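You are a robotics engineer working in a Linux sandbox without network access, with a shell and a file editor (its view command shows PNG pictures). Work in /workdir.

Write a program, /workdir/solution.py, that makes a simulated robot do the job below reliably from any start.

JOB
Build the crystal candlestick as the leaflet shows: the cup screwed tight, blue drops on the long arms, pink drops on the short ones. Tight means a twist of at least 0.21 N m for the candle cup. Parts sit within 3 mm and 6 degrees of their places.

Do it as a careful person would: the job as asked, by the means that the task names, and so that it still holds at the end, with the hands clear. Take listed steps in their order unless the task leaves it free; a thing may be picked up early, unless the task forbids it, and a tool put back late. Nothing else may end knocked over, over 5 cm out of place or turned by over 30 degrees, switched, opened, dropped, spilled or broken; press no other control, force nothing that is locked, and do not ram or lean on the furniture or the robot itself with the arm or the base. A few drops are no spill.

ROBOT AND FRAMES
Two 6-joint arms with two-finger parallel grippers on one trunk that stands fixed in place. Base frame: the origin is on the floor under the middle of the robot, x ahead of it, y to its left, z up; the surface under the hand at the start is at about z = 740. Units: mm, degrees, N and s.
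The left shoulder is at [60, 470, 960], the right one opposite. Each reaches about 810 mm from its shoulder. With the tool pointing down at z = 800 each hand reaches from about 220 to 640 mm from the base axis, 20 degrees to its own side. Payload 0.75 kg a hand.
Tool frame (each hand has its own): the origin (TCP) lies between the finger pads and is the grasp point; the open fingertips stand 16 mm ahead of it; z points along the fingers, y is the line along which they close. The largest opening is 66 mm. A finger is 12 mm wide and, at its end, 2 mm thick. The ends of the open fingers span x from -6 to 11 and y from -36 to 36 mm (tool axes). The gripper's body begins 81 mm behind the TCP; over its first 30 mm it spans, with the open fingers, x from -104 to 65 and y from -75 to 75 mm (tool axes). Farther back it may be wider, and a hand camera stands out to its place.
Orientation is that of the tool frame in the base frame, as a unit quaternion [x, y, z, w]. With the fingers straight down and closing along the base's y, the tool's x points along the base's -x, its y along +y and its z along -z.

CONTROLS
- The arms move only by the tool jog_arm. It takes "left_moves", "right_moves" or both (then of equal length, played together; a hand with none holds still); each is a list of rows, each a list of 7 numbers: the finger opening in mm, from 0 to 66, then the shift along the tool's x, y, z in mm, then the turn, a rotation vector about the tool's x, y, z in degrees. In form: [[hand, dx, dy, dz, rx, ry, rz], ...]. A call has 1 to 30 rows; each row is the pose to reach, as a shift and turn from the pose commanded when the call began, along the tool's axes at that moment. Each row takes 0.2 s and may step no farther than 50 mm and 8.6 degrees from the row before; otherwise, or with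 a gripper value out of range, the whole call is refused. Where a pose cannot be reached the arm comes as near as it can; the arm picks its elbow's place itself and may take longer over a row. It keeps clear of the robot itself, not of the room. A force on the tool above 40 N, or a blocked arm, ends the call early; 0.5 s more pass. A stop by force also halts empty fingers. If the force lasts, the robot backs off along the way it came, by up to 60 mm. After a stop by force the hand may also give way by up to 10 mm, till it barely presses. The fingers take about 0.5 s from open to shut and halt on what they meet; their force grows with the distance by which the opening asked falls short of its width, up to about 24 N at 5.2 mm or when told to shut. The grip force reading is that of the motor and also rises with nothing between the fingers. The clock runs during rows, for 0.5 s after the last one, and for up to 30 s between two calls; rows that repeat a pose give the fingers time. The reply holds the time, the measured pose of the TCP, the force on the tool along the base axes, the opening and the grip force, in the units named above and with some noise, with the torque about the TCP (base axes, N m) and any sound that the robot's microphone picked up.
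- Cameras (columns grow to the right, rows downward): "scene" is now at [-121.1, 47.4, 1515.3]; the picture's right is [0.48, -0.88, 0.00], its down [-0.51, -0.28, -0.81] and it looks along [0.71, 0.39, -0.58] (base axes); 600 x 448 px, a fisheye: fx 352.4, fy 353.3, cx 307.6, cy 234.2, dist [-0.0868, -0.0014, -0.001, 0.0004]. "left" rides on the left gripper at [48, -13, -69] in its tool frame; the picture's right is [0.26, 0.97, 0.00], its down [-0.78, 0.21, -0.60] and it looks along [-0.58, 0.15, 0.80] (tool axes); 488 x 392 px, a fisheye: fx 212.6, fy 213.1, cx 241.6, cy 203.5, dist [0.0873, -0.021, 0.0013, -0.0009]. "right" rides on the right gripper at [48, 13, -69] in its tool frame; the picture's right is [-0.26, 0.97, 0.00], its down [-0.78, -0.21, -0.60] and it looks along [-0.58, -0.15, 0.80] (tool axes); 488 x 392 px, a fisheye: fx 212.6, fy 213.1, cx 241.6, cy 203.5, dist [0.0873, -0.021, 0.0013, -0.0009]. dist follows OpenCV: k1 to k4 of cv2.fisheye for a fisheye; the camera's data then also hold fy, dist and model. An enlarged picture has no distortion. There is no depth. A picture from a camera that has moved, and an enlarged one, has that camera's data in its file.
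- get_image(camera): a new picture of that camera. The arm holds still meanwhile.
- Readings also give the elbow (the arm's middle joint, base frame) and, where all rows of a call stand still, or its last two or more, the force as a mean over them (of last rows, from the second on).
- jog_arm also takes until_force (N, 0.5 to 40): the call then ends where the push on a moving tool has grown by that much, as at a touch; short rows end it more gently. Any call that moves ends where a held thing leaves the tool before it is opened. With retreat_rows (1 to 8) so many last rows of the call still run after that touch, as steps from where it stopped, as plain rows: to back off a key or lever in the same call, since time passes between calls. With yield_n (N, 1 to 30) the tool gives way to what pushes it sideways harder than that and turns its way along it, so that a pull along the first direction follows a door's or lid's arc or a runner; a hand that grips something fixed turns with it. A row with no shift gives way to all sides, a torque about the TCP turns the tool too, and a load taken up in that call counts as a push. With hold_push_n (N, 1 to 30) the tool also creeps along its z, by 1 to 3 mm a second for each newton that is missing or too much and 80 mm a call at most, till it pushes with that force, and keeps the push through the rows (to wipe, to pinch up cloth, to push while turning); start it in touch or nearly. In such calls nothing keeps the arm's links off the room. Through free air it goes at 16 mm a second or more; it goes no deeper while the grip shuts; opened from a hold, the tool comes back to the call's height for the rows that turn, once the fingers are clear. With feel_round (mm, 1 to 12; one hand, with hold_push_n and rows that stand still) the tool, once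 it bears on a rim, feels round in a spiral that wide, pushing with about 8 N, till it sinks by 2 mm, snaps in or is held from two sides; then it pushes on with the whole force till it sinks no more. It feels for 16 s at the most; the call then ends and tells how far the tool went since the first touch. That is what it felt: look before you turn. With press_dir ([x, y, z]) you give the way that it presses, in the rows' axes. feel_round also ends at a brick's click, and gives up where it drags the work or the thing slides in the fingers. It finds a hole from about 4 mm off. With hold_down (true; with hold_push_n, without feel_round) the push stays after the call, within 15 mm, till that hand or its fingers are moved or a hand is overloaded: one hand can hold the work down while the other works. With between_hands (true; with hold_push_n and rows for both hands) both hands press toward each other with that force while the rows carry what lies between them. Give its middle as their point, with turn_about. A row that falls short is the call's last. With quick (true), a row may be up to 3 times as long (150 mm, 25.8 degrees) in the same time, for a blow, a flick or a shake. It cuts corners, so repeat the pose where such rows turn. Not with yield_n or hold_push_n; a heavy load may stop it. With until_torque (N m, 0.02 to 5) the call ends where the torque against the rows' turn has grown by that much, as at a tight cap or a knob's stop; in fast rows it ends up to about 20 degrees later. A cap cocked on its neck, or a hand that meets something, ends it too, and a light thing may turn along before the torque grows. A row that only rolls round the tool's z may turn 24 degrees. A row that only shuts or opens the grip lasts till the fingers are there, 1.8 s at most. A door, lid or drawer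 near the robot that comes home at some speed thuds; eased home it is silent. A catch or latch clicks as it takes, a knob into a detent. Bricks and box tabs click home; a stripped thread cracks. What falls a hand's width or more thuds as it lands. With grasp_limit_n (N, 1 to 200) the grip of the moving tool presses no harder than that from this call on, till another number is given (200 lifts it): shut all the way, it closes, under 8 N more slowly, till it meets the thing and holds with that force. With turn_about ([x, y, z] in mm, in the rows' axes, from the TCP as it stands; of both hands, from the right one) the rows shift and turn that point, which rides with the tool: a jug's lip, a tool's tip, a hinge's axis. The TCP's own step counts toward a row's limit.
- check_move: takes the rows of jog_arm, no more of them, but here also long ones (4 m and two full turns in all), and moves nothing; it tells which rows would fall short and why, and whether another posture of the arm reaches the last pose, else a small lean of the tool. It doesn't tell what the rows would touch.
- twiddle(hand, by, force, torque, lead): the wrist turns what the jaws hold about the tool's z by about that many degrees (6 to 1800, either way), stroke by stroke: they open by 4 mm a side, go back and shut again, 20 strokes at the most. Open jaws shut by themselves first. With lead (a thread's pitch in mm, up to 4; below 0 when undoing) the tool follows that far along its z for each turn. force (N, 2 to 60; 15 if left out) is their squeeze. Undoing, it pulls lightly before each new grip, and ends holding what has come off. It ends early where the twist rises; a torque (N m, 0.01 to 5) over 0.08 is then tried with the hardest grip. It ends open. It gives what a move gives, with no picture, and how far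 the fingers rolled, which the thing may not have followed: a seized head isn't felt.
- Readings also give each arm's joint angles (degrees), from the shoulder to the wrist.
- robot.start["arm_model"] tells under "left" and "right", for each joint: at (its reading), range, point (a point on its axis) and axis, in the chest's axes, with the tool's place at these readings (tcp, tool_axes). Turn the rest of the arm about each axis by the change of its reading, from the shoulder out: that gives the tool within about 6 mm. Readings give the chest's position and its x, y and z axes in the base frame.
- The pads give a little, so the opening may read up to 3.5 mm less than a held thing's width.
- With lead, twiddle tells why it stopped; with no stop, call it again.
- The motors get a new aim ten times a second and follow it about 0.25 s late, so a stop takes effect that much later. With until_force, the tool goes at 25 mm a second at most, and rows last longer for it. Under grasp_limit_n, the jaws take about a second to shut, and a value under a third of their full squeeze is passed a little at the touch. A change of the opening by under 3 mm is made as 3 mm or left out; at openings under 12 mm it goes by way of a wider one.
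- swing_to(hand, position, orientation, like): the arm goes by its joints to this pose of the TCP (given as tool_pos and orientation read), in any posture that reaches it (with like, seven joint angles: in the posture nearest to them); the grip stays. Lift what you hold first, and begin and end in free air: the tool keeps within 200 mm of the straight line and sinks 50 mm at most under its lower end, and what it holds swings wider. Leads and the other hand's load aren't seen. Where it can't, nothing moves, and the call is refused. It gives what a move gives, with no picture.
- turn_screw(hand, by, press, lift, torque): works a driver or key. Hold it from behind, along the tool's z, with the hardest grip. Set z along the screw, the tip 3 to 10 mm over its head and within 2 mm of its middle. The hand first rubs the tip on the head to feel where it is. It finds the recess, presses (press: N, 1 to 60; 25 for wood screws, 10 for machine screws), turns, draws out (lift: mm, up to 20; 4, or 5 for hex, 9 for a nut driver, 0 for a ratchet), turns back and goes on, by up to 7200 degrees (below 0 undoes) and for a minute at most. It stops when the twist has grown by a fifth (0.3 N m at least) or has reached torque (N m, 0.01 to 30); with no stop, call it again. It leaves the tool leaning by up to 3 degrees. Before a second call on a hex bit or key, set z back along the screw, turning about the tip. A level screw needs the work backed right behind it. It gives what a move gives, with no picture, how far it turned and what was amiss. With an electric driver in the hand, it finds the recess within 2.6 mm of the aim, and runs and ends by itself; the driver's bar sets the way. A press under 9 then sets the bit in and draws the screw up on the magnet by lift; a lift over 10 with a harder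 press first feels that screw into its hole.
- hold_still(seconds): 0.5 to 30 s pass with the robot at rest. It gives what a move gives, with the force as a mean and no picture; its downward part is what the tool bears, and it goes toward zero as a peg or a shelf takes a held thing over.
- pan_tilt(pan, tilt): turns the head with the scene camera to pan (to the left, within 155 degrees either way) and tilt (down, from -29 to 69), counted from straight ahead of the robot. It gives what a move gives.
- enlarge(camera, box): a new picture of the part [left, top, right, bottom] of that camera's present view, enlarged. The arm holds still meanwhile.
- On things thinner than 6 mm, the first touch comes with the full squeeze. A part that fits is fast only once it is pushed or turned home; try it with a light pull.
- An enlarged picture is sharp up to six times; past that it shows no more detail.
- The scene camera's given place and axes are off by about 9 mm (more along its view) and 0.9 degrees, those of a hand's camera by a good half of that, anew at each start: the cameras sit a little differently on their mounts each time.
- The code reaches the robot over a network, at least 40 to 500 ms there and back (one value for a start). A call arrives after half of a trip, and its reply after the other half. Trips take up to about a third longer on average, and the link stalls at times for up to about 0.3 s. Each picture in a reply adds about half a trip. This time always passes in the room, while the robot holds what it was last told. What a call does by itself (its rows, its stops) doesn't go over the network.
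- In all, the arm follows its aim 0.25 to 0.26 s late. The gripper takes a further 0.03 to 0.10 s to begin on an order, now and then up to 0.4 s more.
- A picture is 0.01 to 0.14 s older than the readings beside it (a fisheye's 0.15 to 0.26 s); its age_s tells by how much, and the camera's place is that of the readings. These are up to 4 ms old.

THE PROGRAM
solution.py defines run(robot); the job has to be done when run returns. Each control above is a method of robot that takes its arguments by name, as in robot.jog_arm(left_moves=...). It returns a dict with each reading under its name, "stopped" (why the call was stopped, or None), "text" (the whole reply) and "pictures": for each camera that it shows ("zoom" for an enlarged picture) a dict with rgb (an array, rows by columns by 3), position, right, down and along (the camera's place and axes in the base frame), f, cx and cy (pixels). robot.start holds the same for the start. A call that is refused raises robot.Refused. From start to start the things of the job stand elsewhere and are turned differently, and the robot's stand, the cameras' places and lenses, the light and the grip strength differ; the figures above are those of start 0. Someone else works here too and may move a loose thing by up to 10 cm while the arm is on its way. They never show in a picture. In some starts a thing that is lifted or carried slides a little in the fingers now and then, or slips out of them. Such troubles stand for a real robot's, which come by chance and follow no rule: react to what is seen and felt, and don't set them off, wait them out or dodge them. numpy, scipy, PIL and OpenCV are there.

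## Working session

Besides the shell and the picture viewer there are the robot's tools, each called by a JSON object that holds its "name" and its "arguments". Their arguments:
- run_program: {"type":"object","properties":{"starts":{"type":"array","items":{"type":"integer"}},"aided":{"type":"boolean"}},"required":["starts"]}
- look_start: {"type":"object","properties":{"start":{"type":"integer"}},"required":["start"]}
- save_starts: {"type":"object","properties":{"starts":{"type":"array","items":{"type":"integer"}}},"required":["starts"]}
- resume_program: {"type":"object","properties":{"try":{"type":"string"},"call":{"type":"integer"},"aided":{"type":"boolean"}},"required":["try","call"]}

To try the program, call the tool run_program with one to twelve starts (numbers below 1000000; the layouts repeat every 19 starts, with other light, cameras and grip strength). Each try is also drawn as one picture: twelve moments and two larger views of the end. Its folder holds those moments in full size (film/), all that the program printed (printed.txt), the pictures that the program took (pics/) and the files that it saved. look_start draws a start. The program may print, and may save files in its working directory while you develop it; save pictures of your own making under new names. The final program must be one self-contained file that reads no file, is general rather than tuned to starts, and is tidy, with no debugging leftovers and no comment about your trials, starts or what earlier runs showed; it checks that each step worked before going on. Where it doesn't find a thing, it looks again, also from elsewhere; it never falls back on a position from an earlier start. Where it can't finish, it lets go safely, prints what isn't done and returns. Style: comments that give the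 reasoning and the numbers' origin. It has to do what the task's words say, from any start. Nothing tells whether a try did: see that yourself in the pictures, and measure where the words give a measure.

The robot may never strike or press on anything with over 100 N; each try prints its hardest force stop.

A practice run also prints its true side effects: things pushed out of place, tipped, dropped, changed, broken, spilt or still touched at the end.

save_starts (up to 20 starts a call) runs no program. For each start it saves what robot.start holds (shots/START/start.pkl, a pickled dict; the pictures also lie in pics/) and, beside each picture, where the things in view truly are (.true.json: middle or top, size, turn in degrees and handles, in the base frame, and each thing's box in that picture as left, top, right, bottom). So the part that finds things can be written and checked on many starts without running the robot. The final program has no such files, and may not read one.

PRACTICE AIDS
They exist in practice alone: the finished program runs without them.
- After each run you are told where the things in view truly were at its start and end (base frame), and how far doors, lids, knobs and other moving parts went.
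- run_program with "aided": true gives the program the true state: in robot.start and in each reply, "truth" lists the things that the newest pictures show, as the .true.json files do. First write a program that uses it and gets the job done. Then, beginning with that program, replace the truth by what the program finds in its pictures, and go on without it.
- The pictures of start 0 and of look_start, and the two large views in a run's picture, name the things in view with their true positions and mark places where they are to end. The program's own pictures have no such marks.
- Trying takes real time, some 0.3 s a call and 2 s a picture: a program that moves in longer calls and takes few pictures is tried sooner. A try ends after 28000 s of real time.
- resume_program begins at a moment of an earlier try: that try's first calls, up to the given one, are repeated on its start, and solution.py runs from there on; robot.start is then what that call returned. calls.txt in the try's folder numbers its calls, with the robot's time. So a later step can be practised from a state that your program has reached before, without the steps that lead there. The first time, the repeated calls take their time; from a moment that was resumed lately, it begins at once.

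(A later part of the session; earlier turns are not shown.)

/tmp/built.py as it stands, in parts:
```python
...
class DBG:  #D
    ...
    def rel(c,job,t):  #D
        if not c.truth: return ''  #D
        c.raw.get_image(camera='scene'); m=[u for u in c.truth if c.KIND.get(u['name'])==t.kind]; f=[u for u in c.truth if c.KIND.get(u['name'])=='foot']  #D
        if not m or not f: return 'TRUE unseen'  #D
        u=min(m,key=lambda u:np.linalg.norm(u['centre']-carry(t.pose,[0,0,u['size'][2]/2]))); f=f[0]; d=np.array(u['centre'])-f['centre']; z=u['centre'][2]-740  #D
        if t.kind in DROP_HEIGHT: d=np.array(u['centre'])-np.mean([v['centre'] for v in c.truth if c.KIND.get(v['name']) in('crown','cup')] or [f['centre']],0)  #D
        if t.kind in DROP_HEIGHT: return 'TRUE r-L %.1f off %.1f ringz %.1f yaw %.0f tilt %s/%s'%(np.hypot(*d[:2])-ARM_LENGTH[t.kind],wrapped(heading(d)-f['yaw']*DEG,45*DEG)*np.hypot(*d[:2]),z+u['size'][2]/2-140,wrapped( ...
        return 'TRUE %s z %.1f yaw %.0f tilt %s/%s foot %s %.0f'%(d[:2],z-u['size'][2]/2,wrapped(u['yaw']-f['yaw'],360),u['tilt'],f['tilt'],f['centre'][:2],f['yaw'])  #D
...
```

```bash
cd /workdir && cat src/i_job.py
```

```text
# ---------------------------------------------------------------- the leaflet's steps

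# Heights over the table of a part's underside: where it first meets the candlestick, and where
# it comes to sit. The cup stops on its thread's first turn, 4 mm over the crown's hub.
CUP_SEAT = CROWN_SEAT + HUB_HEIGHT
MEETS = {'round bead': STEM_TOP, 'long bead': STEM_TOP, 'crown': STEM_TOP, 'cup': STEM_TOP,
         'candle': CUP_SEAT + 31}
SEAT = {'round bead': COLLAR_TOP, 'long bead': COLLAR_TOP + 42, 'crown': CROWN_SEAT,
        'cup': CUP_SEAT + 4, 'candle': CUP_SEAT + 14}
STEM_END = lathe([(8, 110), (8, STEM_TOP)], 4)
PITCH = 1.0
ON_HOOK = spread([1.5, 1.5, 0.5], 3)      # doubt about a drop just hung
BEFORE_HOOK = 30, 20      # where a ring starts for its hook: this far beyond it and this high
# Each turn of the candlestick shakes the drops inward by some 0.2 mm. They are hung that much
# farther out for each turn that they have ahead, about four for the blue and one for the pink.
CREEP = {'blue': 0.8, 'pink': 0.2}
# N m: a little over the 0.21 asked for, and so much over it that one reading leaves no doubt.
TIGHT, AMPLY_TIGHT = 0.22, 0.27


def on_hook(colour, hook, beyond=-8.0, height=-4.5, flip=0.0):
    """A drop's pose in the crown's frame, its ring's centre that far beyond the arm's end and that
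    high. Left out, they give the middle of the notch, where the ring rests on the arm."""
    outward = hook * 45 * DEG
    return upright((ARM_LENGTH[colour] + beyond) * level(outward)
                   + (height + RING_RADIUS - DROP_HEIGHT[colour]) * Z, outward + flip)


def hanging_cost(hand, colour, crown, hook, flip, grip, points, least=CLEARANCE):
    """The cost of bringing a drop to this hook with this grip, and of leaving it there."""
    seated = crown.pose @ on_hook(colour, hook, flip=flip)
    before = crown.pose @ on_hook(colour, hook, *BEFORE_HOOK, flip)
    if PLATFORM.distance(before[:3, 3]) < 25:
        return np.inf
    return pose_cost(hand, [seated @ grip, before @ grip, backed(seated @ grip, 45)], points,
                     opening_for(colour), least)


class Job(Bench):
    """The leaflet's steps. What is done is read from the world, so a step can be taken anew."""

    def __init__(self, robot):
        super().__init__(robot)
        self.tightened, self.drops_checked = 0.0, False

    def place_foot(self):
        """Stands the foot where both hands can work at it, with room all round."""
        foot = self.part('foot')
        if foot.missing:
            raise Setback('the foot is nowhere to be seen')
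        self.site, in_way = building_site(self.world, self.table)
        for thing in in_way:
            self.set_aside(thing)
        if level_distance(self.site, foot.place) > 5:
            goals = turned(self.site)
            hand = self.fetch(foot, goals, 15)
            if not hand:
                raise Setback('the foot is out of reach')
            self.set_down(hand, goals)

    def foot_placed(self):
        return self.site is not None and (self.part('long bead').built_in or
                                          level_distance(self.part('foot').place, self.site) < 25)

    def sight_candlestick(self, hand, just_turned=False):
        """Finds it by the crown once that is on."""
        foot, crown = self.part('foot'), self.part('crown')
        foot.loosen(LEFT_ALONE)
        if not crown.built_in:
            return self.sight(hand, foot)
        picture = hand.picture_of(crown, margin=5 + 20 * just_turned)
        # Even with long and short arms mixed up, over half of the crown's outline fits.
        if not just_turned and self.world.fit(picture, crown, 0.8):
            return
        poses = [upright(foot.place, foot.yaw + angle * DEG) for angle in range(-45, 45, 10)]
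        _, pose = self.world.best_fit(picture, crown, poses, LET_GO + LEFT_ALONE, 0.6, foot)
        if pose is None:
            raise Setback('the candlestick is not where it was')
        # Quarter turns leave the crown alike; the drops that hang on it tell them apart.
        drops = [thing for thing in self.world.things if thing.parent is crown]
        merits = {}
        for yaw in heading(pose[:, 0]) + np.arange(4) * 90 * DEG:
            expected = np.cos(yaw - heading(poses[4][:, 0]))
            foot.put(upright(on_table(pose)[:3, 3], yaw), LET_GO)
            merits[yaw] = 0.2 * expected + sum(self.world.colour_share(picture, d) for d in drops)
        DBG.say('   quarters', np.array(list(merits.values())), 'off by', wrapped(max(merits, key=merits.get) - heading(poses[4][:, 0])) / DEG - 5)  #D
        foot.put(upright(foot.place, max(merits, key=merits.get)), LET_GO)
        self.world.fit(picture, crown)

    def mount(self, kind):
        """Puts a bead, the crown, the cup or the candle onto the candlestick from above."""
        thing, foot = self.part(kind), self.part('foot')
        top, seat = MEETS[kind], SEAT[kind]
        # The stem's end would reach the gripper's body before the round bead is quite down.
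        lowest = seat + 16 * (kind == 'round bead')
        goals = turned(foot.place + lowest * Z, 90 if kind == 'crown' else 15, foot.yaw)
        hand = self.fetch(thing, goals, top + 30 - lowest)
        if not hand:
            return self.make_way(thing)
        DBG.step('bring', thing.kind)  #D
        yaw = heading(self.choose_goal(hand, goals, top + 30 - lowest)[:, 0]) - foot.yaw
        hand.seat = upright(seat * Z, yaw), foot
        for attempt in range(5):
            # After two misses the aim itself is in doubt, so it is then tried round about.
            shift = 1.6 * (attempt > 1) * level(attempt * 120 * DEG)
            self.aim_at_stem(hand, yaw, top, lowest, shift)
            if self.lower(hand, top, lowest):
                break
            hand.move(shifted(hand.tool, (top + 15 + TABLE - thing.place[2]) * Z), 0.3, learn=False)
        else:
            raise Setback(f'the {kind} does not go into its place')
        self.let_go(hand, upright(seat * Z, thing.yaw - foot.yaw),
                    spread(0.3, [0.3, 0.3, 1.5]), foot)
        hand.move(shifted(hand.tool, (top + 35 - lowest) * Z))
        self.sight_candlestick(hand)
        self.confirm(hand, thing)

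    def aim_at_stem(self, hand, yaw, top, lowest, shift):
        """Looks at the stem past the part, from two heights, and ends 6 mm over it."""
        thing, foot, crown = hand.held, self.part('foot'), self.part('crown')

        def tool(height, shift=0.0):
            return upright(foot.place + height * Z + shift, foot.yaw + yaw) @ inverse(thing.own)

        aside = -level(heading(tool(top)[:, 0]))
        aside *= next((share for share in (1, 0.7, 0.4)
                       if np.isfinite(strain(hand, tool(top + 30, 30 * share * aside), 3))), 0)
        self.reach(hand, tool(top + 30, 30 * aside))
        self.check_hold(hand)
        self.sight_candlestick(hand)
        self.choose_goal(hand, [tool(lowest) @ thing.own], top + 12 - lowest)
        hand.move(tool(top + 12, 20 * aside))
        hand.look(*((crown,) if crown.built_in else (foot, STEM_END)))
        hand.look(thing)
        hand.move(tool(top + 6, shift), 0.3)
        hand.look(crown if crown.built_in else foot)
        hand.settle(tool(top + 6, shift), 0.7)
        DBG.mark(self, 'over ' + thing.kind)  #D

    def lower(self, hand, top, lowest):
        """Straight down in stages; False if the part stays up."""
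        thing = hand.held
        start = shifted(hand.tool_at(hand.wanted), (TABLE - thing.place[2]) * Z)
        for height in sorted({max(lowest, top - 7), max(lowest, top - 20), lowest}, reverse=True):
            hand.move(shifted(start, height * Z), 0.12 if height > top - 25 else 0.3, learn=False)
            last = height == lowest and thing.kind != 'round bead'
            if last or thing.place[2] > TABLE + height + 3:
                hand.press(3, 4)
            DBG.say('   down to', height, 'is at', thing.place - self.part('foot').place, hand.reply[hand.name + '_contact_force'], DBG.rel(self, thing))  #D
            if thing.place[2] > TABLE + height + (1.8 if thing.kind == 'cup' else 4):
                return False
        return True

    def grip_cup(self, roll):
        """Grips the cup from straight above, with the wrist wound to this angle."""
        cup = self.part('cup')

        def tool(hand, rise, roll):
            q = hand.joints_to(upright(cup.place + rise * Z) @ grip_pose('cup', 0, 0))
            return hand.tool_at(np.r_[q[:5], MIRROR[hand.name] * roll])

        hand = self.nearer_hand(cup.place)
        if np.linalg.norm(hand.tool[:3, 3] - cup.place) > 45:
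            hand.grip = opening_for('cup')
            self.reach(hand, tool(hand, 55, 0))
            self.sight_candlestick(hand)
            hand.move(tool(hand, 0, 0))
        hand.roll(roll - MIRROR[hand.name] * hand.wanted[5], 22 * DEG)
        self.sight_candlestick(hand)
        hand.move(tool(hand, 0, roll), 0.3)
        hand.settle(tool(hand, 0, roll), 0.8)
        hand.fingers(0)
        if not hand.grips(GRIPS['cup'][2]):
            raise Setback(f'the fingers shut to {hand.opening:.0f} mm on the cup')
        return hand

    def leave_cup(self, hand):
        hand.fingers(opening_for('cup'))
        hand.move(backed(hand.tool, 55), learn=False)

    def screw_cup(self):
        """Runs the cup down in long strokes, then tightens it in small steps.

        By its own weight the foot holds only some 0.13 N m, so the hand bears down on it as it
        turns: with 3 to 6 N, since from about 9 N the fingers slide down the cup.
        """
        cup = self.part('cup')
        for _ in range(9):
            hand = self.grip_cup(-150 * DEG)
            hand.press(2)
            seated = hand.roll(300 * DEG, 6 * DEG, until_torque=0.1)['stopped']
            DBG.say('   stroke', hand.q[5] / DEG, DBG.rel(self, cup))  #D
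            cup.base = upright(max(CUP_SEAT, cup.base[2, 3] - PITCH * 300 / 360) * Z)
            if seated:
                break
            hand.fingers(opening_for('cup'))
        self.leave_cup(hand)
        cup.base = upright(CUP_SEAT * Z)
        DBG.mark(self, 'seated')  #D
        for attempt in range(8):
            hand = self.grip_cup((20 * attempt - 90) * DEG)
            hand.press(3.5 + 0.4 * attempt)
            most = 0.0
            for _ in range(16):
                hand.roll(2 * DEG, DEG)
                twist = hand.twist()
                most = max(most, twist)
                if most >= AMPLY_TIGHT or (most > 0.1 and twist < most - 0.08):
                    break
            DBG.say('   tightened', most, DBG.rel(self, cup))  #D
            self.leave_cup(hand)
            self.tightened = max(self.tightened, most)
            if most >= AMPLY_TIGHT:
                return
        if self.tightened < TIGHT:
            raise Setback('the cup does not get tight')

    def turn_candlestick(self, angle):
        """By the cup and clockwise, which can only tighten it. With most of the weight taken up,
        the foot turns more easily than the cup does between the fingers."""
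        DBG.step('turn by', angle / DEG)  #D
        foot, hand = self.part('foot'), self.grip_cup(-angle / 2)
        before = hand.q[5]
        hand.press(-4)
        DBG.say('   lifted', DBG.rel(self, foot))  #D
        hand.roll(angle + 2 * DEG, 3 * DEG)
        DBG.say('   turned', DBG.rel(self, foot), hand.twist())  #D
        foot.put(upright(foot.place, foot.yaw - abs(hand.q[5] - before)), LET_GO)
        hand.press(1)
        self.leave_cup(hand)
        self.sight_candlestick(hand, just_turned=True)

    def way_to_hang(self, drop, hooks):
        """The best (cost, hand, grip, hook, flip) to bring this drop to one of the hooks."""
        crown, points, best = self.part('crown'), self.world.obstacles([drop]), (np.inf,)
        for cost, hand, grip in ways_to_take(self.hands, drop):
            for hook, flip in itertools.product(hooks, (0, np.pi)):
                total = cost + hanging_cost(hand, drop.kind, crown, hook, flip, grip, points)
                if total < best[0]:
                    best = total, hand, grip, hook, flip
        return best

    def turn_for(self, drop, plan):
        """First turns the candlestick if that makes the planned way much easier; returns it."""
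        foot = self.part('foot')
        if plan()[0] > 3:
            stood, costs = foot.base, {}
            for angle in np.arange(0, 290, 15) * DEG:
                foot.base = nudged(stood, np.r_[0, 0, 0, -angle * Z])
                costs[angle] = plan()[0] + angle / 2 + (angle > 0)
            foot.base = stood
            if min(costs, key=costs.get):
                self.turn_candlestick(min(costs, key=costs.get))
        cost, *way = plan()
        if np.isinf(cost) and not drop.lies:
            raise Setback(f'the hook of the {drop.name} is out of reach')
        DBG.mark(self, 'drop cost %.1f' % cost)  #D
        return way

    def hang(self, colour):
        """Hangs the nearest drop of this colour."""
        drops = [drop for drop in self.world.all(colour) if not (drop.built_in or drop.missing)]
        if not drops:
            raise Setback(f'no {colour} drop is to be seen')
        drop = min(drops, key=lambda drop: (not drop.lies, drop.place[0]))
        taken = [round(heading(other.own[:3, 3]) / (45 * DEG)) % 8
                 for other in self.world.all(colour) if other.built_in]
        hooks = [hook for hook in range(colour == 'pink', 8, 2) if hook not in taken]
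        way = self.turn_for(drop, partial(self.way_to_hang, drop, hooks))
        if not way:
            return self.make_way(drop)
        hand, grip, hook, flip = way
        self.take(hand, drop, grip)
        hand.move(shifted(hand.tool, 32 * Z), 0.25)
        self.thread(hand, hook, flip)
        self.release_drop(hand, on_hook(colour, hook, flip=flip))
        self.centre_drop(hand, drop, grip, CREEP[colour])

    def release_drop(self, hand, seat):
        """Lowers the ring into the notch, so that it does not fall and swing, and leaves it."""
        DBG.say('   threaded', DBG.rel(self, hand.held))  #D
        hand.move(shifted(hand.tool_at(hand.wanted), -8 * Z), 0.1, learn=False)
        self.let_go(hand, seat, ON_HOOK, self.part('crown'))
        hand.move(backed(hand.tool, 45), 0.3)

    def centre_drop(self, hand, drop, grip, lead=0.0):
        """Shifts a hanging drop till it is that far outward of its notch's middle.

        The ring can slide along the notch by 4 mm either way; all else gravity sets right.
        """
        seat = drop.base
        for attempt in range(4):
            off = self.measure_hanging(hand, drop)[0] - lead
            if (abs(off) < 1.6 and lean_of(drop.pose) < 5 * DEG) or attempt == 3:
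                return
            outward = level(heading(drop.place - self.part('foot').place))
            self.take(hand, drop, grip)
            lifted = shifted(hand.tool, 7 * Z)
            hand.move(lifted, 0.12)
            hand.settle(shifted(lifted, -off * outward), 0.6)
            self.release_drop(hand, seat)

    def stray_drops(self):
        """Measures the drops from three sides; returns those near the 3 mm and 6 degrees."""
        crown = self.part('crown')
        hand, seen = self.nearer_hand(crown.place), set()
        drops = [thing for thing in self.world.things if thing.parent is crown]
        for drop in drops:
            drop.put(drop.base, ON_HOOK, crown)
        for tool in varied(hand, viewpoints(hand, crown.place, 110), 3):
            self.reach(hand, tool)
            self.sight_candlestick(hand)
            seen.update(drop for drop in drops if self.look_at_hook(hand, drop, drop.base, False))
        for drop in drops:
            if drop not in seen:
                self.confirm(hand, drop)
            DBG.say('   inspected', drop.kind, drop in seen, self.off_seat(drop, drop.base, drop.pivot), self.creep(drop), lean_of(drop.pose) / DEG, DBG.rel(self, drop))  #D
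        return [drop for drop in drops
                if np.linalg.norm(self.creep(drop)) > 2.3 or lean_of(drop.pose) > 5 * DEG]

    def way_to_shift(self, drop):
        """The best (cost, hand, grip) to take a drop that hangs."""
        return min(ways_to_take(self.hands, drop), key=lambda way: way[0], default=(np.inf,))

    def check_drops(self):
        """Turning the candlestick shakes the drops that already hang, so all are looked over."""
        for _ in range(3):
            strays = self.stray_drops()
            if not strays:
                break
            for drop in strays:
                hand, grip = self.turn_for(drop, partial(self.way_to_shift, drop))
                hand.grip = opening_for(drop.kind)
                self.reach(hand, backed(drop.pose @ grip, 45))
                drop.put(drop.base, ON_HOOK, drop.parent)
                self.centre_drop(hand, drop, grip)
        self.drops_checked = True

    def off_seat(self, drop, seat, point):
        """How far this point of the drop lies outward, sideways and up from where it belongs."""
        crown = self.part('crown')
        off = carry(inverse(crown.pose) @ drop.pose, point) - carry(seat, point)
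        return off @ turn(heading(seat[:3, 3]) * Z)

    def creep(self, drop):
        """The like for the middle of a hanging drop."""
        return self.off_seat(drop, drop.base, DROP_HEIGHT[drop.kind] / 2 * Z)

    def look_at_hook(self, hand, drop, seat, whole=True):
        """The whole crown, then arm and drop in one picture, so that the camera's errors cancel."""
        crown = self.part('crown')
        if whole:
            self.part('foot').loosen(LEFT_ALONE / 4)
            hand.look(crown)
        around = carry(inverse(drop.pose) @ crown.pose @ seat,
                       lathe([(20, DROP_HEIGHT[drop.kind])], 4))
        picture = hand.picture_of(drop, np.vstack([HULLS[drop.kind].corners, around]))
        return self.world.fit(picture, crown) and self.world.fit(picture, drop)

    def thread(self, hand, hook, flip):
        """Brings the ring over the arm's end post, and ends with it 8 mm over its seat."""
        crown, drop = self.part('crown'), hand.held
        seat = on_hook(drop.kind, hook, flip=flip)

        def tool(beyond, height):
            return crown.pose @ on_hook(drop.kind, hook, beyond, height, flip) @ inverse(drop.own)

        for _ in range(3):
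            self.reach(hand, tool(*BEFORE_HOOK))
            hand.seat = seat, crown
            self.check_hold(hand)
            self.sight_candlestick(hand)
            if np.isinf(hanging_cost(hand, drop.kind, crown, hook, flip, inverse(drop.own),
                                     self.world.obstacles(), BAREST)):
                raise Setback(f'the {drop.name} has to be taken anew')
            if np.linalg.norm(between(hand.tool, tool(*BEFORE_HOOK)) / spread(10, 6)) > 1:
                continue
            # The ring clears the arm's end post, 8 mm high, with its centre 4 mm up.
            hand.move(tool(10, 4), 0.3)
            self.look_at_hook(hand, drop, seat)
            hand.settle(tool(10, 4), 1.0)
            DBG.say('   before', DBG.rel(self, drop))  #D
            outside = hand.tool
            hand.move(tool(-8, 4), 0.12)
            drop.loosen(IN_FINGERS)
            seen = self.look_at_hook(hand, drop, seat)
            # The ring's hole is 15 mm wide, which leaves the arm 5 mm of play to each side.
            if seen and all(abs(self.off_seat(drop, seat, drop.pivot) - 8.5 * Z) < [4.5, 4.5, 5]):
                hand.settle(tool(-8, 3), 0.8, 3)
                return
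            DBG.say('   NOT THREADED', self.off_seat(drop, seat, drop.pivot), DBG.rel(self, drop))  #D
            hand.move(outside, 0.12)
            hand.move(tool(*BEFORE_HOOK), 0.3)
        raise Setback(f'the {drop.name} does not go onto its hook')

    def measure_hanging(self, hand, drop):
        """Its creep. The hand that hung it looks along the arm, so it also looks from across."""
        ring = carry(drop.pose, drop.pivot)
        outward = level(heading(ring - self.part('foot').place))

        def along_arm(tool):
            ray = carry(tool, hand.mount[:3, 3]) - ring
            return abs(ray @ outward) / np.linalg.norm(ray)

        seen = self.look_at_hook(hand, drop, drop.base)
        for tool in sorted(viewpoints(hand, ring, 85), key=along_arm)[:1]:
            self.reach(hand, tool)
            seen = self.look_at_hook(hand, drop, drop.base) or seen
        if not seen:
            self.confirm(hand, drop)
        DBG.say('   released', self.creep(drop), self.off_seat(drop, drop.base, drop.pivot), lean_of(drop.pose) / DEG, DBG.rel(self, drop))  #D
        return self.creep(drop)

    def steps(self):
        """For each step: its name, whether it is done, and how it is done."""
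        yield 'find the parts', self.table is not None, self.find_all
        yield 'stand the foot within reach', self.foot_placed(), self.place_foot
        for kind in ('round bead', 'long bead', 'crown', 'cup'):
            yield f'put on the {kind}', self.part(kind).built_in, partial(self.mount, kind)
        yield 'screw the cup tight', self.tightened >= TIGHT, self.screw_cup
        for colour, number in itertools.product(DROP_HEIGHT, range(1, 5)):
            hung = sum(drop.built_in for drop in self.world.all(colour))
            yield f'hang {colour} drop {number}', hung >= number, partial(self.hang, colour)
        yield 'look the drops over', self.drops_checked, self.check_drops
        yield 'put in the candle', self.part('candle').built_in, partial(self.mount, 'candle')
        yield 'take the hands away', all(hand.parked for hand in self.hands), self.overview

    def open_steps(self):
        return [(name, step) for name, done, step in self.steps() if not done]

    @staticmethod
    def attempt(name, action):
        try:
            action()
        except Exception as why:      # whatever it is, the hands still have to be cleared
            DBG.error(why)  #D
            print(f'Could not {name}: {why}.')
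            DBG.step('SETBACK', name, why)  #D
            return False
        return True

    def build(self):
        """Always takes the first step that is not done, and each seven times at the most."""
        tries = Counter()
        while self.open_steps():
            name, step = self.open_steps()[0]
            tries[name] += 1
            if tries[name] > 7:
                break
            DBG.mark(self, name)  #D
            if not (self.attempt(name, step)
                    or any(self.attempt('clear the hands', partial(self.recover, anyhow))
                           for anyhow in (False, False, False, True, True))):
                break
        DBG.final(self)  #D
        if self.open_steps():
            print('Not done:', ', '.join(name for name, _ in self.open_steps()))
        else:
            print(f'The candlestick is built; the cup took {self.tightened:.2f} N m.')


def run(robot):
    robot = DBG.start(robot)  #D
    Job(robot).build()
```

```bash
cd /workdir && cat src/z_dbg.py; grep -l inspected runs/*/log.txt | tail -40; head -c 1200 $(ls shots/0/pics/*.true.json | head -1)
```

```text
class DBG:  #D
    ims=[]; quiet=False; save=False; n=0; tag=''  #D
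    log=None  #D
    @classmethod  #D
    def out(c,*a,**k):  #D
        if c.save and not c.log: c.log=open('log.txt','w')  #D
        print(*a,file=c.log,flush=True)  #D
    @classmethod  #D
    def say(c,*a):  #D
        c.out(*[np.round(x,1) if isinstance(x,(np.ndarray,float)) and not (isinstance(x,float) and abs(x)<1) else x for x in a],flush=True)  #D
    @classmethod  #D
    def fit(c,pic,thing,o,found,good,L):  #D
        if 'miss' not in L or len(o)<20:  #D
            if not c.quiet: c.out('   fit',pic.camera.name,thing.kind,'too few',len(o))  #D
            return  #D
        if c.quiet==2 or (pic.camera.name=='scene' and c.save and L['doubt'][0,0]>100): return  #D
        c.n+=1  #D
        if c.save: import pickle; h=pic.camera; c.fits.append(dict(n=c.n,pic=c.pics,kind=thing.kind,cam=h.name,eye=h.eye,pose=thing.pose,white=h.white,held=bool(thing.hand),tool=getattr(h,'tool',None),w=getattr(h,'opening',0),truth=c.truth)); c.n%5 or pickle.dump(c.fits,open('fits.pkl','wb'))  #D
        if not c.quiet: c.out('   fit#%d %s %s n%d found %.2f col %.2f mah %.1f %s'%(c.n,pic.camera.name,thing.kind,len(o),found,o.colour_share(),L['pull']@L['twist'],'' if good else 'REJECTED'),(L['twist']/[1,1,1,DEG,DEG,DEG]).round(1),c.true(thing) if good and thing.kind!='fingers' else '')  #D
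        im=np.ascontiguousarray((np.clip(pic.rgb[...,::-1]*.8,0,1)**.8*255).astype(np.uint8))  #D
        for p,e,k,b in zip(o.pixels,L['miss'],L['contrast'],o.blur): cv2.circle(im,tuple(np.round(p*8).astype(int)),7,(0,255,0) if abs(e)<2*b and k>.04 else (0,0,255),-1,cv2.LINE_AA,3)  #D
        cv2.putText(im,'%d %s %.2f %s'%(c.n,thing.kind,found,'' if good else 'NO'),(4,40),0,.8,(255,0,255),2)  #D
        if c.save: cv2.imwrite('f%03d.jpg'%c.n,im)  #D
        else: c.ims.append(im)  #D
    moves=[]; fits=[]; pics=0  #D
    @classmethod  #D
    def error(c,why):  #D
        import traceback  #D
        if not isinstance(why,Setback): c.out('SETBACK EXCEPTION',traceback.format_exc())  #D
    @classmethod  #D
    def move(c,h,before,n,o):  #D
        import pickle  #D
        c.moves.append(dict(side=h.name,before=before,q=h.q,aim=h.aim,wanted=h.wanted,way=h.way.copy(),n=n,o=o,payload=h.payload,F=h.reply[h.name+'_contact_force'],T=h.reply[h.name+'_ft_torque'],clock=h.reply['clock'],w=h.opening))  #D
        if h.reply['stopped']: c.out('      call',o,'STOP:',h.reply['stopped'],'F',h.reply[h.name+'_contact_force'],'T',h.reply[h.name+'_ft_torque'],[(k,v) for k,v in h.reply.items() if k[:4] not in('left','righ','text','trut','pict','cloc','stop','ches','head')])  #D
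        if c.save and len(c.moves)%10==0: pickle.dump(c.moves,open('moves.pkl','wb'))  #D
    truth=None  #D
    KIND={'candlestick foot':'foot','round stem bead':'round bead','long stem bead':'long bead','hook crown':'crown','candle':'candle','long prism drop':'blue','short prism drop':'pink','candle cup':'cup','drop holder':'holder'}  #D
    @classmethod  #D
    def final(c,job):  #D
        import pickle; c.step('END'); pickle.dump(c.fits,open('fits.pkl','wb')); pickle.dump(c.moves,open('moves.pkl','wb'))  #D
        if c.truth: [c.say('   final',t.kind,c.rel(job,t)) for t in job.world.things if t.built_in]  #D
    @classmethod  #D
    def start(c,robot):  #D
        import time  #D
        c.save=True; np.set_printoptions(suppress=True,linewidth=200,precision=2); c.calls=c.clock=0  #D
        class R:  #D
            def __getattr__(s,n):  #D
                f=getattr(robot,n)  #D
                if n in('start','Refused'): return f  #D
                def g(**k):  #D
                    r=f(**k); c.calls+=1; c.pics+=n=='enlarge'; c.truth=r.get('truth') or c.truth; c.clock=r.get('clock',getattr(c,'clock',0)); return r  #D
                return g  #D
        c.raw=R(); return c.raw  #D
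    @classmethod  #D
    def step(c,*a):  #D
        c.say('== call %d t %.0f'%(c.calls,c.clock),*a)  #D
    @classmethod  #D
    def mark(c,job,name,number=None):  #D
        import pickle  #D
        c.step('MARK',name,number); G=globals()  #D
        class P(pickle.Pickler):  #D
            def persistent_id(s,o): return 'robot' if o is job.robot else 'NOWHERE' if o is NOWHERE else o.__name__ if isinstance(o,type) and G.get(o.__name__) is o else None  #D
        for h in job.hands: h.reply={k:v for k,v in h.reply.items() if k not in('pictures','arm_model')}  #D
        for h in job.hands+[job.head]: h.lens=dict(h.lens,rgb=np.zeros(h.lens['rgb'].shape[:2]+(0,),np.uint8))  #D
        P(open('ck%d.pkl'%c.calls,'wb')).dump((job,number,c.calls))  #D
    @classmethod  #D
    def load(c,robot,data):  #D
        import pickle,io,zlib,base64  #D
        G=globals()  #D
        class U(pickle.Unpickler):  #D
            def persistent_load(s,n): return robot if n=='robot' else G[n]  #D
        job,number,c.calls=U(io.BytesIO(zlib.decompress(base64.b64decode(data)))).load(); c.clock=0  #D
        return job,number  #D
    @classmethod  #D
    def rel(c,job,t):  #D
        if not c.truth: return ''  #D
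        c.raw.get_image(camera='scene'); m=[u for u in c.truth if c.KIND.get(u['name'])==t.kind]; f=[u for u in c.truth if c.KIND.get(u['name'])=='foot']  #D
        if not m or not f: return 'TRUE unseen'  #D
        u=min(m,key=lambda u:np.linalg.norm(u['centre']-carry(t.pose,[0,0,u['size'][2]/2]))); f=f[0]; d=np.array(u['centre'])-f['centre']; z=u['centre'][2]-740  #D
        if t.kind in DROP_HEIGHT: d=np.array(u['centre'])-np.mean([v['centre'] for v in c.truth if c.KIND.get(v['name']) in('crown','cup')] or [f['centre']],0)  #D
        if t.kind in DROP_HEIGHT: return 'TRUE r-L %.1f off %.1f ringz %.1f yaw %.0f tilt %s/%s'%(np.hypot(*d[:2])-ARM_LENGTH[t.kind],wrapped(heading(d)-f['yaw']*DEG,45*DEG)*np.hypot(*d[:2]),z+u['size'][2]/2-140,wrapped(u['yaw']-f['yaw'],45),u['tilt'],f['tilt'])  #D
        return 'TRUE %s z %.1f yaw %.0f tilt %s/%s foot %s %.0f'%(d[:2],z-u['size'][2]/2,wrapped(u['yaw']-f['yaw'],360),u['tilt'],f['tilt'],f['centre'][:2],f['yaw'])  #D
    @classmethod  #D
    def true(c,t):  #D
        m=[u for u in c.truth or [] if c.KIND.get(u['name'])==('holder' if 'holder' in t.kind else t.kind)]  #D
        if not m: return ''  #D
        p=carry(t.pose,[0,0,m[0]['size'][2]/2]); u=min(m,key=lambda u:np.linalg.norm(u['centre']-p))  #D
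        return ' err %s yaw %.0f tilt %.0f/%s'%((p-u['centre']).round(1),wrapped(t.yaw/DEG-u['yaw'],90),lean_of(t.pose)/DEG,u['tilt'])  #D
runs/028_start18/log.txt
runs/028_start4/log.txt
runs/029_start13/log.txt
runs/030_start20/log.txt
runs/030_start21/log.txt
runs/030_start22/log.txt
runs/030_start24/log.txt
runs/030_start25/log.txt
runs/030_start26/log.txt
runs/030_start27/log.txt
runs/030_start28/log.txt
runs/030_start29/log.txt
runs/030_start30/log.txt
runs/030_start31/log.txt
runs/031_start23/log.txt
runs/032_start41/log.txt
runs/032_start42/log.txt
runs/032_start43/log.txt
runs/032_start44/log.txt
runs/032_start45/log.txt
runs/032_start46/log.txt
runs/032_start47/log.txt
runs/032_start48/log.txt
runs/032_start49/log.txt
runs/032_start50/log.txt
runs/032_start51/log.txt
runs/033_start48/log.txt
runs/034_start40/log.txt
runs/035_start60/log.txt
runs/035_start61/log.txt
runs/035_start62/log.txt
runs/035_start63/log.txt
runs/035_start64/log.txt
runs/035_start65/log.txt
runs/035_start66/log.txt
runs/035_start67/log.txt
runs/035_start68/log.txt
runs/035_start69/log.txt
runs/035_start70/log.txt
runs/035_start71/log.txt
{"time_s": 0.0, "things": [{"name": "candlestick foot", "centre": [538.0, -27.0, 817.0], "size": [100.0, 100.0, 153.0], "yaw": 3.0, "tilt": 0, "foot_top_z": [740.0, 893.0], "box": [118, 154, 174, 211]}, {"name": "round stem bead", "centre": [622.0, 87.0, 761.0], "size": [48.0, 48.0, 42.0], "yaw": 54.0, "tilt": 0, "foot_top_z": [740.0, 782.0], "box": [188, 217, 209, 238]}, {"name": "long stem bead", "centre": [372.0, -216.0, 768.0], "size": [34.0, 34.0, 56.0], "yaw": 149.0, "tilt": 0, "foot_top_z": [740.0, 796.0], "box": [29, 76, 64, 108]}, {"name": "hook crown", "centre": [496.0, 295.0, 748.0], "size": [168.0, 168.0, 16.0], "yaw": 131.0, "tilt": 0, "foot_top_z":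 [740.0, 756.0], "box": [270, 159, 343, 216]}, {"name": "candle", "centre": [405.0, 39.0, 775.0], "size": [21.0, 21.0, 71.0], "yaw": 180.0, "tilt": 0, "foot_top_z": [740.0, 811.0], "box": [176, 115, 196, 141]}, {"name": "long prism drop", "centre": [497.0, -128.0, 789.0], "size": [14.0, 20.0, 82.0], "yaw": -1.0, "tilt": 0, "foot_top_z": [748.0, 830.0], "box": [81, 158, 98, 174]}, {"name": "long prism drop", "centre": [543.0, -128.0, 789.0], "size": [14.0, 20.0, 82.0], "yaw": -1.0, "tilt": 0, "foot_top_z": [748.0, 830.0]}, {"
```

```bash
cd /workdir && for r in runs/035_start6[0-5] ; do echo $r; grep -h -E "inspected|final (blue|pink)" $r/log.txt | cut -c1-170; done | head -110; ls runs | sed 's/_start.*//' | uniq | tail -16 | tr '\n' ' '; ls runs/*/log.txt | tail -8
```

```text
runs/035_start60
   inspected blue True [-0.3  0.1  0.1] [-0.2  0.8  0.1] 1.2 TRUE r-L -8.9 off -0.1 ringz -5.0 yaw -1 tilt 1/0
   inspected blue True [-0.6  0.3 -0.1] [-1.   1.1 -0.1] 1.6 TRUE r-L -8.9 off -0.1 ringz -5.0 yaw -1 tilt 2/0
   inspected blue True [-0.3  0.3  0.1] [-0.3  0.7  0.1] 0.8797787084513637 TRUE r-L -8.9 off -0.1 ringz -5.0 yaw -1 tilt 1/0
   inspected blue True [-0.3  0.2 -0.1] [-0.4  0.9 -0.1] 1.1 TRUE r-L -8.9 off -0.1 ringz -5.0 yaw -1 tilt 1/0
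   inspected pink True [ 0.   0.3 -0.1] [-0.2  1.1 -0.1] 2.3 TRUE r-L -8.5 off 0.5 ringz -5.0 yaw -1 tilt 2/0
   inspected pink True [ 1.8  0.2 -0.1] [ 1.8  0.6 -0.1] 1.2 TRUE r-L -7.3 off -0.1 ringz -5.0 yaw 0 tilt 1/0
   inspected pink True [0.6 0.1 0. ] [0.8 1.  0. ] 2.8 TRUE r-L -7.6 off 0.9 ringz -5.0 yaw -1 tilt 3/0
   inspected pink True [ 0.9  0.2 -0.1] [ 0.8  1.  -0.1] 2.4 TRUE r-L -7.6 off 0.9 ringz -5.0 yaw -1 tilt 3/0
   final blue TRUE r-L -8.9 off -0.1 ringz -5.0 yaw -1 tilt 1/0
   final blue TRUE r-L -8.9 off -0.1 ringz -5.0 yaw -1 tilt 1/0
   final blue TRUE r-L -8.9 off -0.1 ringz -5.0 yaw -1 tilt 1/0
   final blue TRUE r-L -8.9 off -0.1 ringz -5.0 yaw -1 tilt 1/0
   final pink TRUE r-L -8.5 off 0.5 ringz -5.0 yaw -1 tilt 2/0
   final pink TRUE r-L -7.3 off -0.1 ringz -5.0 yaw 0 tilt 1/0
   final pink TRUE r-L -7.6 off 0.9 ringz -5.0 yaw -1 tilt 3/0
   final pink TRUE r-L -7.6 off 0.9 ringz -5.0 yaw -1 tilt 3/0
runs/035_start61
   inspected blue True [-1.2  0.1 -0.1] [-1.4  1.2 -0.1] 2.0 TRUE r-L -9.5 off -0.2 ringz -5.0 yaw -1 tilt 2/0
   inspected blue True [-1.4 -0.3 -0.1] [-1.6 -0.9 -0.1] 1.1 TRUE r-L -10.4 off -2.2 ringz -5.0 yaw -1 tilt 1/0
   inspected blue True [ 0.8 -0.   0.1] [0.9 1.2 0.1] 2.2 TRUE r-L -7.5 off -0.2 ringz -5.0 yaw -1 tilt 2/0
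   inspected blue True [ 1.3  0.1 -0.1] [ 1.3  1.2 -0.1] 2.1 TRUE r-L -6.5 off -0.1 ringz -5.0 yaw -1 tilt 2/0
   inspected pink True [ 0.8  0.2 -0.1] [ 0.9  0.7 -0.1] 1.3 TRUE r-L -6.8 off 0.3 ringz -5.0 yaw -1 tilt 1/0
   inspected pink True [ 0.3  0.2 -0.1] [ 0.3  0.9 -0.1] 1.9 TRUE r-L -8.3 off 0.2 ringz -5.0 yaw -2 tilt 2/0
   inspected pink True [ 0.8  0.3 -0.1] [ 0.8  0.9 -0.1] 1.8 TRUE r-L -7.5 off -0.5 ringz -5.0 yaw -1 tilt 2/0
   inspected pink True [ 1.   0.4 -0. ] [ 0.9  0.5 -0. ] 0.44594733354822325 TRUE r-L -7.5 off -0.5 ringz -5.0 yaw -1 tilt 0/0
   final blue TRUE r-L -9.5 off -0.2 ringz -5.0 yaw -1 tilt 2/0
   final blue TRUE r-L -10.4 off -2.2 ringz -5.0 yaw -1 tilt 1/0
   final blue TRUE r-L -7.5 off -0.2 ringz -5.0 yaw -1 tilt 2/0
   final blue TRUE r-L -6.5 off -0.1 ringz -5.0 yaw -1 tilt 2/0
   final pink TRUE r-L -6.8 off 0.3 ringz -5.0 yaw -1 tilt 1/0
   final pink TRUE r-L -8.3 off 0.2 ringz -5.0 yaw -2 tilt 2/0
   final pink TRUE r-L -7.5 off -0.5 ringz -5.0 yaw -1 tilt 2/0
   final pink TRUE r-L -7.5 off -0.5 ringz -5.0 yaw -1 tilt 1/0
runs/035_start62
   inspected blue True [0.  0.2 0.1] [0.2 0.5 0.1] 0.5663240474971498 TRUE r-L -8.3 off 0.7 ringz -5.0 yaw 0 tilt 1/0
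   inspected blue True [ 0.2 -0.6  0.1] [0.1 0.8 0.1] 2.8 TRUE r-L -7.6 off 1.4 ringz -5.0 yaw 0 tilt 3/0
   inspected blue True [-1.9 -0.3 -0.1] [-2.   1.1 -0.1] 2.5 TRUE r-L -9.8 off 0.7 ringz -5.0 yaw 0 tilt 3/0
   inspected blue True [ 0.3  0.2 -0.1] [ 0.3  1.1 -0.1] 1.5 TRUE r-L -8.3 off 0.7 ringz -5.0 yaw 0 tilt 1/0
   inspected pink True [-0.9  0.3 -0.1] [-1.   1.1 -0.1] 2.4 TRUE r-L -9.0 off 1.0 ringz -5.0 yaw 0 tilt 2/0
   inspected pink True [ 1.1  0.2 -0.1] [ 1.1  0.9 -0.1] 1.8 TRUE r-L -7.0 off 1.0 ringz -5.0 yaw 0 tilt 2/0
   inspected pink True [-0.3  0.3 -0.1] [-0.3  0.3 -0.1] 0.17849511081706745 TRUE r-L -8.0 off 0.0 ringz -5.0 yaw 0 tilt 0/0
   inspected pink True [ 0.6  0.2 -0.1] [ 0.6  0.9 -0.1] 2.1 TRUE r-L -7.0 off 1.0 ringz -5.0 yaw 0 tilt 2/0
   final blue TRUE r-L -8.3 off 0.7 ringz -5.0 yaw 0 tilt 1/0
   final blue TRUE r-L -7.6 off 1.4 ringz -5.0 yaw 0 tilt 3/0
   final blue TRUE r-L -9.8 off 0.7 ringz -5.0 yaw 0 tilt 3/0
   final blue TRUE r-L -8.3 off 0.7 ringz -5.0 yaw 0 tilt 1/0
   final pink TRUE r-L -9.0 off 1.0 ringz -5.0 yaw 0 tilt 2/0
   final pink TRUE r-L -7.0 off 1.0 ringz -5.0 yaw 0 tilt 2/0
   final pink TRUE r-L -8.0 off 1.0 ringz -5.0 yaw 0 tilt 1/0
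   final pink TRUE r-L -7.0 off 1.0 ringz -5.0 yaw 0 tilt 2/0
runs/035_start63
   inspected blue True [0.6 0.2 0.1] [0.8 0.9 0.1] 1.3 TRUE r-L -7.5 off -0.7 ringz -5.0 yaw -2 tilt 1/0
   inspected blue True [-1.   0.2  0.2] [-1.1  0.5  0.2] 0.6831874970848881 TRUE r-L -9.4 off -0.1 ringz -5.0 yaw -1 tilt 1/0
   inspected blue True [-0.7  0.3 -0. ] [-1.1  0.9 -0. ] 1.3 TRUE r-L -9.4 off -0.1 ringz -5.0 yaw -1 tilt 1/0
   inspected blue True [0.4 0.2 0.1] [0.3 1.5 0.1] 2.3 TRUE r-L -8.1 off 0.6 ringz -5.0 yaw -1 tilt 2/0
   inspected pink True [ 0.8  0.1 -0. ] [ 0.6  1.2 -0. ] 3.1 TRUE r-L -7.4 off 0.9 ringz -5.0 yaw -1 tilt 3/0
   inspected pink True [-0.7 -0.6 -0. ] [-0.6  0.9  0. ] 4.3 TRUE r-L -9.2 off -0.0 ringz -5.0 yaw -1 tilt 4/0
   inspected pink True [ 0.2  0.3 -0. ] [ 0.2  0.6 -0. ] 0.7185242123256731 TRUE r-L -7.9 off -0.5 ringz -5.0 yaw -1 tilt 1/0
   inspected pink True [ 0.5  0.3 -0.3] [ 0.4  0.9 -0.2] 2.0 TRUE r-L -7.9 off -0.5 ringz -5.0 yaw -2 tilt 2/0
   final blue TRUE r-L -7.5 off -0.7 ringz -5.0 yaw -2 tilt 1/0
   final blue TRUE r-L -9.4 off -0.1 ringz -5.0 yaw -1 tilt 1/0
   final blue TRUE r-L -9.4 off -0.1 ringz -5.0 yaw -1 tilt 1/0
   final blue TRUE r-L -8.1 off 0.6 ringz -5.0 yaw -1 tilt 2/0
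   final pink TRUE r-L -7.4 off 0.9 ringz -5.0 yaw -1 tilt 3/0
   final pink TRUE r-L -9.2 off -0.0 ringz -5.0 yaw -1 tilt 4/0
   final pink TRUE r-L -7.9 off -0.5 ringz -5.0 yaw -1 tilt 1/0
   final pink TRUE r-L -7.9 off -0.5 ringz -5.0 yaw -2 tilt 2/0
runs/035_start64
   inspected blue True [0.1 0.2 0. ] [0.  0.6 0. ] 0.8045141939173196 TRUE r-L -8.7 off 0.2 ringz -5.0 yaw -1 tilt 1/0
   inspected blue True [ 0.5 -0.2  0. ] [ 0.4 -0.9  0. ] 1.3 TRUE r-L -7.7 off -1.8 ringz -5.0 yaw 0 tilt 1/0
   inspected blue True [-0.2  0.2 -0.1] [-0.3  1.2 -0. ] 1.9 TRUE r-L -8.0 off 0.3 ringz -5.0 yaw 0 tilt 2/0
   inspected blue True [1.2 0.3 0. ] [1.3 0.9 0. ] 1.1 TRUE r-L -7.2 off -0.3 ringz -5.0 yaw 0 tilt 1/0
   inspected pink True [-0.   0.3 -0.1] [-0.1  1.1 -0.1] 2.1 TRUE r-L -8.5 off -0.1 ringz -5.0 yaw -1 tilt 2/0
   inspected pink True [ 0.8  0.2 -0. ] [ 0.9  0.9 -0. ] 1.8 TRUE r-L -8.0 off 0.5 ringz -5.0 yaw -1 tilt 2/0
   inspected pink True [ 1.8  0.2 -0. ] [1.8 0.3 0. ] 0.30938059610850865 TRUE r-L -6.5 off 0.2 ringz -5.0 yaw -1 tilt 0/0
   inspected pink True [1.  0.3 0. ] [1.  0.5 0. ] 0.7173179868637659 TRUE r-L -7.1 off 0.7 ringz -5.0 yaw -2 tilt 1/0
   final blue TRUE r-L -8.7 off 0.2 ringz -5.0 yaw -1 tilt 1/0
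   final blue TRUE r-L -7.7 off -1.8 ringz -5.0 yaw 0 tilt 1/0
   final blue TRUE r-L -8.0 off 0.3 ringz -5.0 yaw 0 tilt 2/0
   final blue TRUE r-L -7.2 off -0.3 ringz -5.0 yaw 0 tilt 1/0
   final pink TRUE r-L -8.5 off -0.1 ringz -5.0 yaw -1 tilt 2/0
   final pink TRUE r-L -8.0 off 0.5 ringz -5.0 yaw -1 tilt 2/0
   final pink TRUE r-L -6.5 off 0.2 ringz -5.0 yaw -1 tilt 1/0
   final pink TRUE r-L -7.1 off 0.7 ringz -5.0 yaw -2 tilt 1/0
runs/035_start65
   inspected blue True [-1.6  0.3 -0. ] [-1.8  0.5 -0. ] 0.64780491590264 TRUE r-L -10.0 off -0.5 ringz -5.0 yaw -1 tilt 1/0
   inspected blue True [0.4 0.4 0. ] [-0.  1.  0.] 1.4 TRUE r-L -8.6 off -0.7 ringz -5.0 yaw -1 tilt 1/0
   inspected blue True [0.7 0.2 0.1] [0.7 1.3 0.2] 1.9 TRUE r-L -8.4 off 0.7 ringz -5.0 yaw 0 tilt 2/0
   inspected blue True [0.1 0.  0. ] [0.2 1.2 0. ] 2.1 TRUE r-L -8.4 off 0.7 ringz -5.0 yaw -1 tilt 2/0
   inspected pink True [ 0.4  0.  -0. ] [ 0.4  1.1 -0. ] 3.0 TRUE r-L -7.5 off 0.4 ringz -5.0 yaw -1 tilt 3/0
   inspected pink True [ 0.9  0.2 -0.2] [ 0.8  0.7 -0.2] 1.6 TRUE r-L -7.5 off 0.4 ringz -5.0 yaw -1 tilt 3/0
   inspected pink True [ 1.3  0.4 -0.2] [ 1.4  0.8 -0.1] 1.1 TRUE r-L -7.5 off 0.4 ringz -5.0 yaw -1 tilt 3/0
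   inspected pink True [ 0.6 -0.1 -0.1] [ 0.5  0.9 -0.1] 2.9 TRUE r-L -7.5 off 0.4 ringz -5.0 yaw -1 tilt 3/0
   final blue TRUE r-L -10.3 off -0.1 ringz -5.0 yaw -1 tilt 1/0
   final blue TRUE r-L -8.2 off -0.4 ringz -5.0 yaw -1 tilt 1/0
   final blue TRUE r-L -8.1 off 0.3 ringz -5.0 yaw 0 tilt 2/0
   final blue TRUE r-L -8.8 off 0.4 ringz -5.0 yaw -1 tilt 2/0
   final pink TRUE r-L -7.5 off 0.9 ringz -5.0 yaw 0 tilt 3/0
   final pink TRUE r-L -7.5 off 0.9 ringz -5.0 yaw 0 tilt 3/0
   final pink TRUE r-L -7.1 off 0.3 ringz -5.0 yaw 0 tilt 1/0
   final pink TRUE r-L -7.5 off 0.9 ringz -5.0 yaw -1 tilt 3/0
034 035 036 037 038 039 040 041 042 043 044 045 046 047 048 049 runs/043_start68/log.txt
runs/046_start60/log.txt
runs/046_start79/log.txt
runs/046_start87/log.txt
runs/048_start92/log.txt
runs/048_start93/log.txt
runs/048_start95/log.txt
runs/048_start97/log.txt
```

```bash
cd /workdir && cat > /tmp/reg.py <<'E'
import re,glob,numpy as np
rows={'blue':[],'pink':[]}; rel={'blue':[],'pink':[]}; fin={'blue':[],'pink':[]}
for f in sorted(glob.glob('runs/03[0-9]*/log.txt')+glob.glob('runs/04*/log.txt')):
    for l in open(f):
        m=re.match(r'\s+inspected (\w+) True \[(.*?)\] \[(.*?)\] (\S+) TRUE r-L (\S+) off (\S+) ringz (\S+) yaw (\S+) tilt (\d+)',l)
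        if m: rows[m[1]].append([*map(float,m[2].split()),*map(float,m[3].split()),float(m[4]),float(m[5])+8,float(m[6]),float(m[9])])
        m=re.match(r'\s+released \[(.*?)\] \[(.*?)\] (\S+) TRUE r-L (\S+) off (\S+)',l)
        if m: rel['blue'].append([*map(float,m[1].split()),float(m[4])+8,float(m[5])])
        m=re.match(r'\s+final (blue|pink) TRUE r-L (\S+) off (\S+) ringz (\S+) yaw (\S+) tilt (\d+)',l)
        if m: fin[m[1]].append([float(m[2])+8,float(m[3]),float(m[6])])
for k,v in rows.items():
    v=np.array(v); d=v[:,7]-v[:,0]; ok=abs(d)<3
    print(k,len(v),'est radial mean %.2f sd %.2f'%(v[:,0].mean(),v[:,0].std()),'truth-est %.2f sd %.2f'%(d[ok].mean(),d[ok].std()),'slope',np.polyfit(v[ok,0],v[ok,7],1).round(2),'side est %.2f sd %.2f true %.2f sd %.2f'%(v[:,1].mean(),v[:,1].std(),v[ok,8].mean(),v[ok,8].std()))
    n=np.linalg.norm(v[:,:3],axis=1)
    print('  share over',[(t,round((n>t).mean(),3)) for t in (1.5,1.6,1.7,1.8,2.0,2.3)],'lean est',np.percentile(v[:,6],[50,90,99,100]).round(1),'true tilt',np.bincount(v[:,9].astype(int))[:10])
v=np.array(rel['blue']); d=v[:,3]-v[:,0]; ok=abs(d)<3
print('released',len(v),v[:,0].mean().round(2),v[ok,0].std().round(2),'truth-est %.2f sd %.2f'%(d[ok].mean(),d[ok].std()))
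for k,v in fin.items():
    v=np.array(v); ok=abs(v[:,0])<5; print('final',k,len(v),v[ok].mean(0).round(2),v[ok].std(0).round(2),np.bincount(v[ok,2].astype(int)))
E
python3 /tmp/reg.py
```

```text
blue 160 est radial mean -0.07 sd 0.93 truth-est -0.37 sd 0.39 slope [ 1.03 -0.37] side est 0.09 sd 0.24 true 0.44 sd 0.78
  share over [(1.5, np.float64(0.131)), (1.6, np.float64(0.094)), (1.7, np.float64(0.069)), (1.8, np.float64(0.062)), (2.0, np.float64(0.044)), (2.3, np.float64(0.012))] lean est [1.8 2.5 3.1 3.7] true tilt [ 2 60 76 22]
pink 160 est radial mean 0.50 sd 0.65 truth-est -0.31 sd 0.41 slope [ 0.93 -0.27] side est 0.13 sd 0.23 true 0.51 sd 0.62
  share over [(1.5, np.float64(0.062)), (1.6, np.float64(0.038)), (1.7, np.float64(0.019)), (1.8, np.float64(0.019)), (2.0, np.float64(0.0)), (2.3, np.float64(0.0))] lean est [2.4 3.5 4.5 4.8] true tilt [12 28 54 55 10  1]
released 345 0.18 0.82 truth-est -0.22 sd 0.40
final blue 152 [-0.39  0.42  1.69] [0.98 0.81 0.7 ] [ 1 65 66 20]
final pink 148 [0.22 0.48 2.22] [0.75 0.58 1.04] [ 7 31 47 50 12  1]
```

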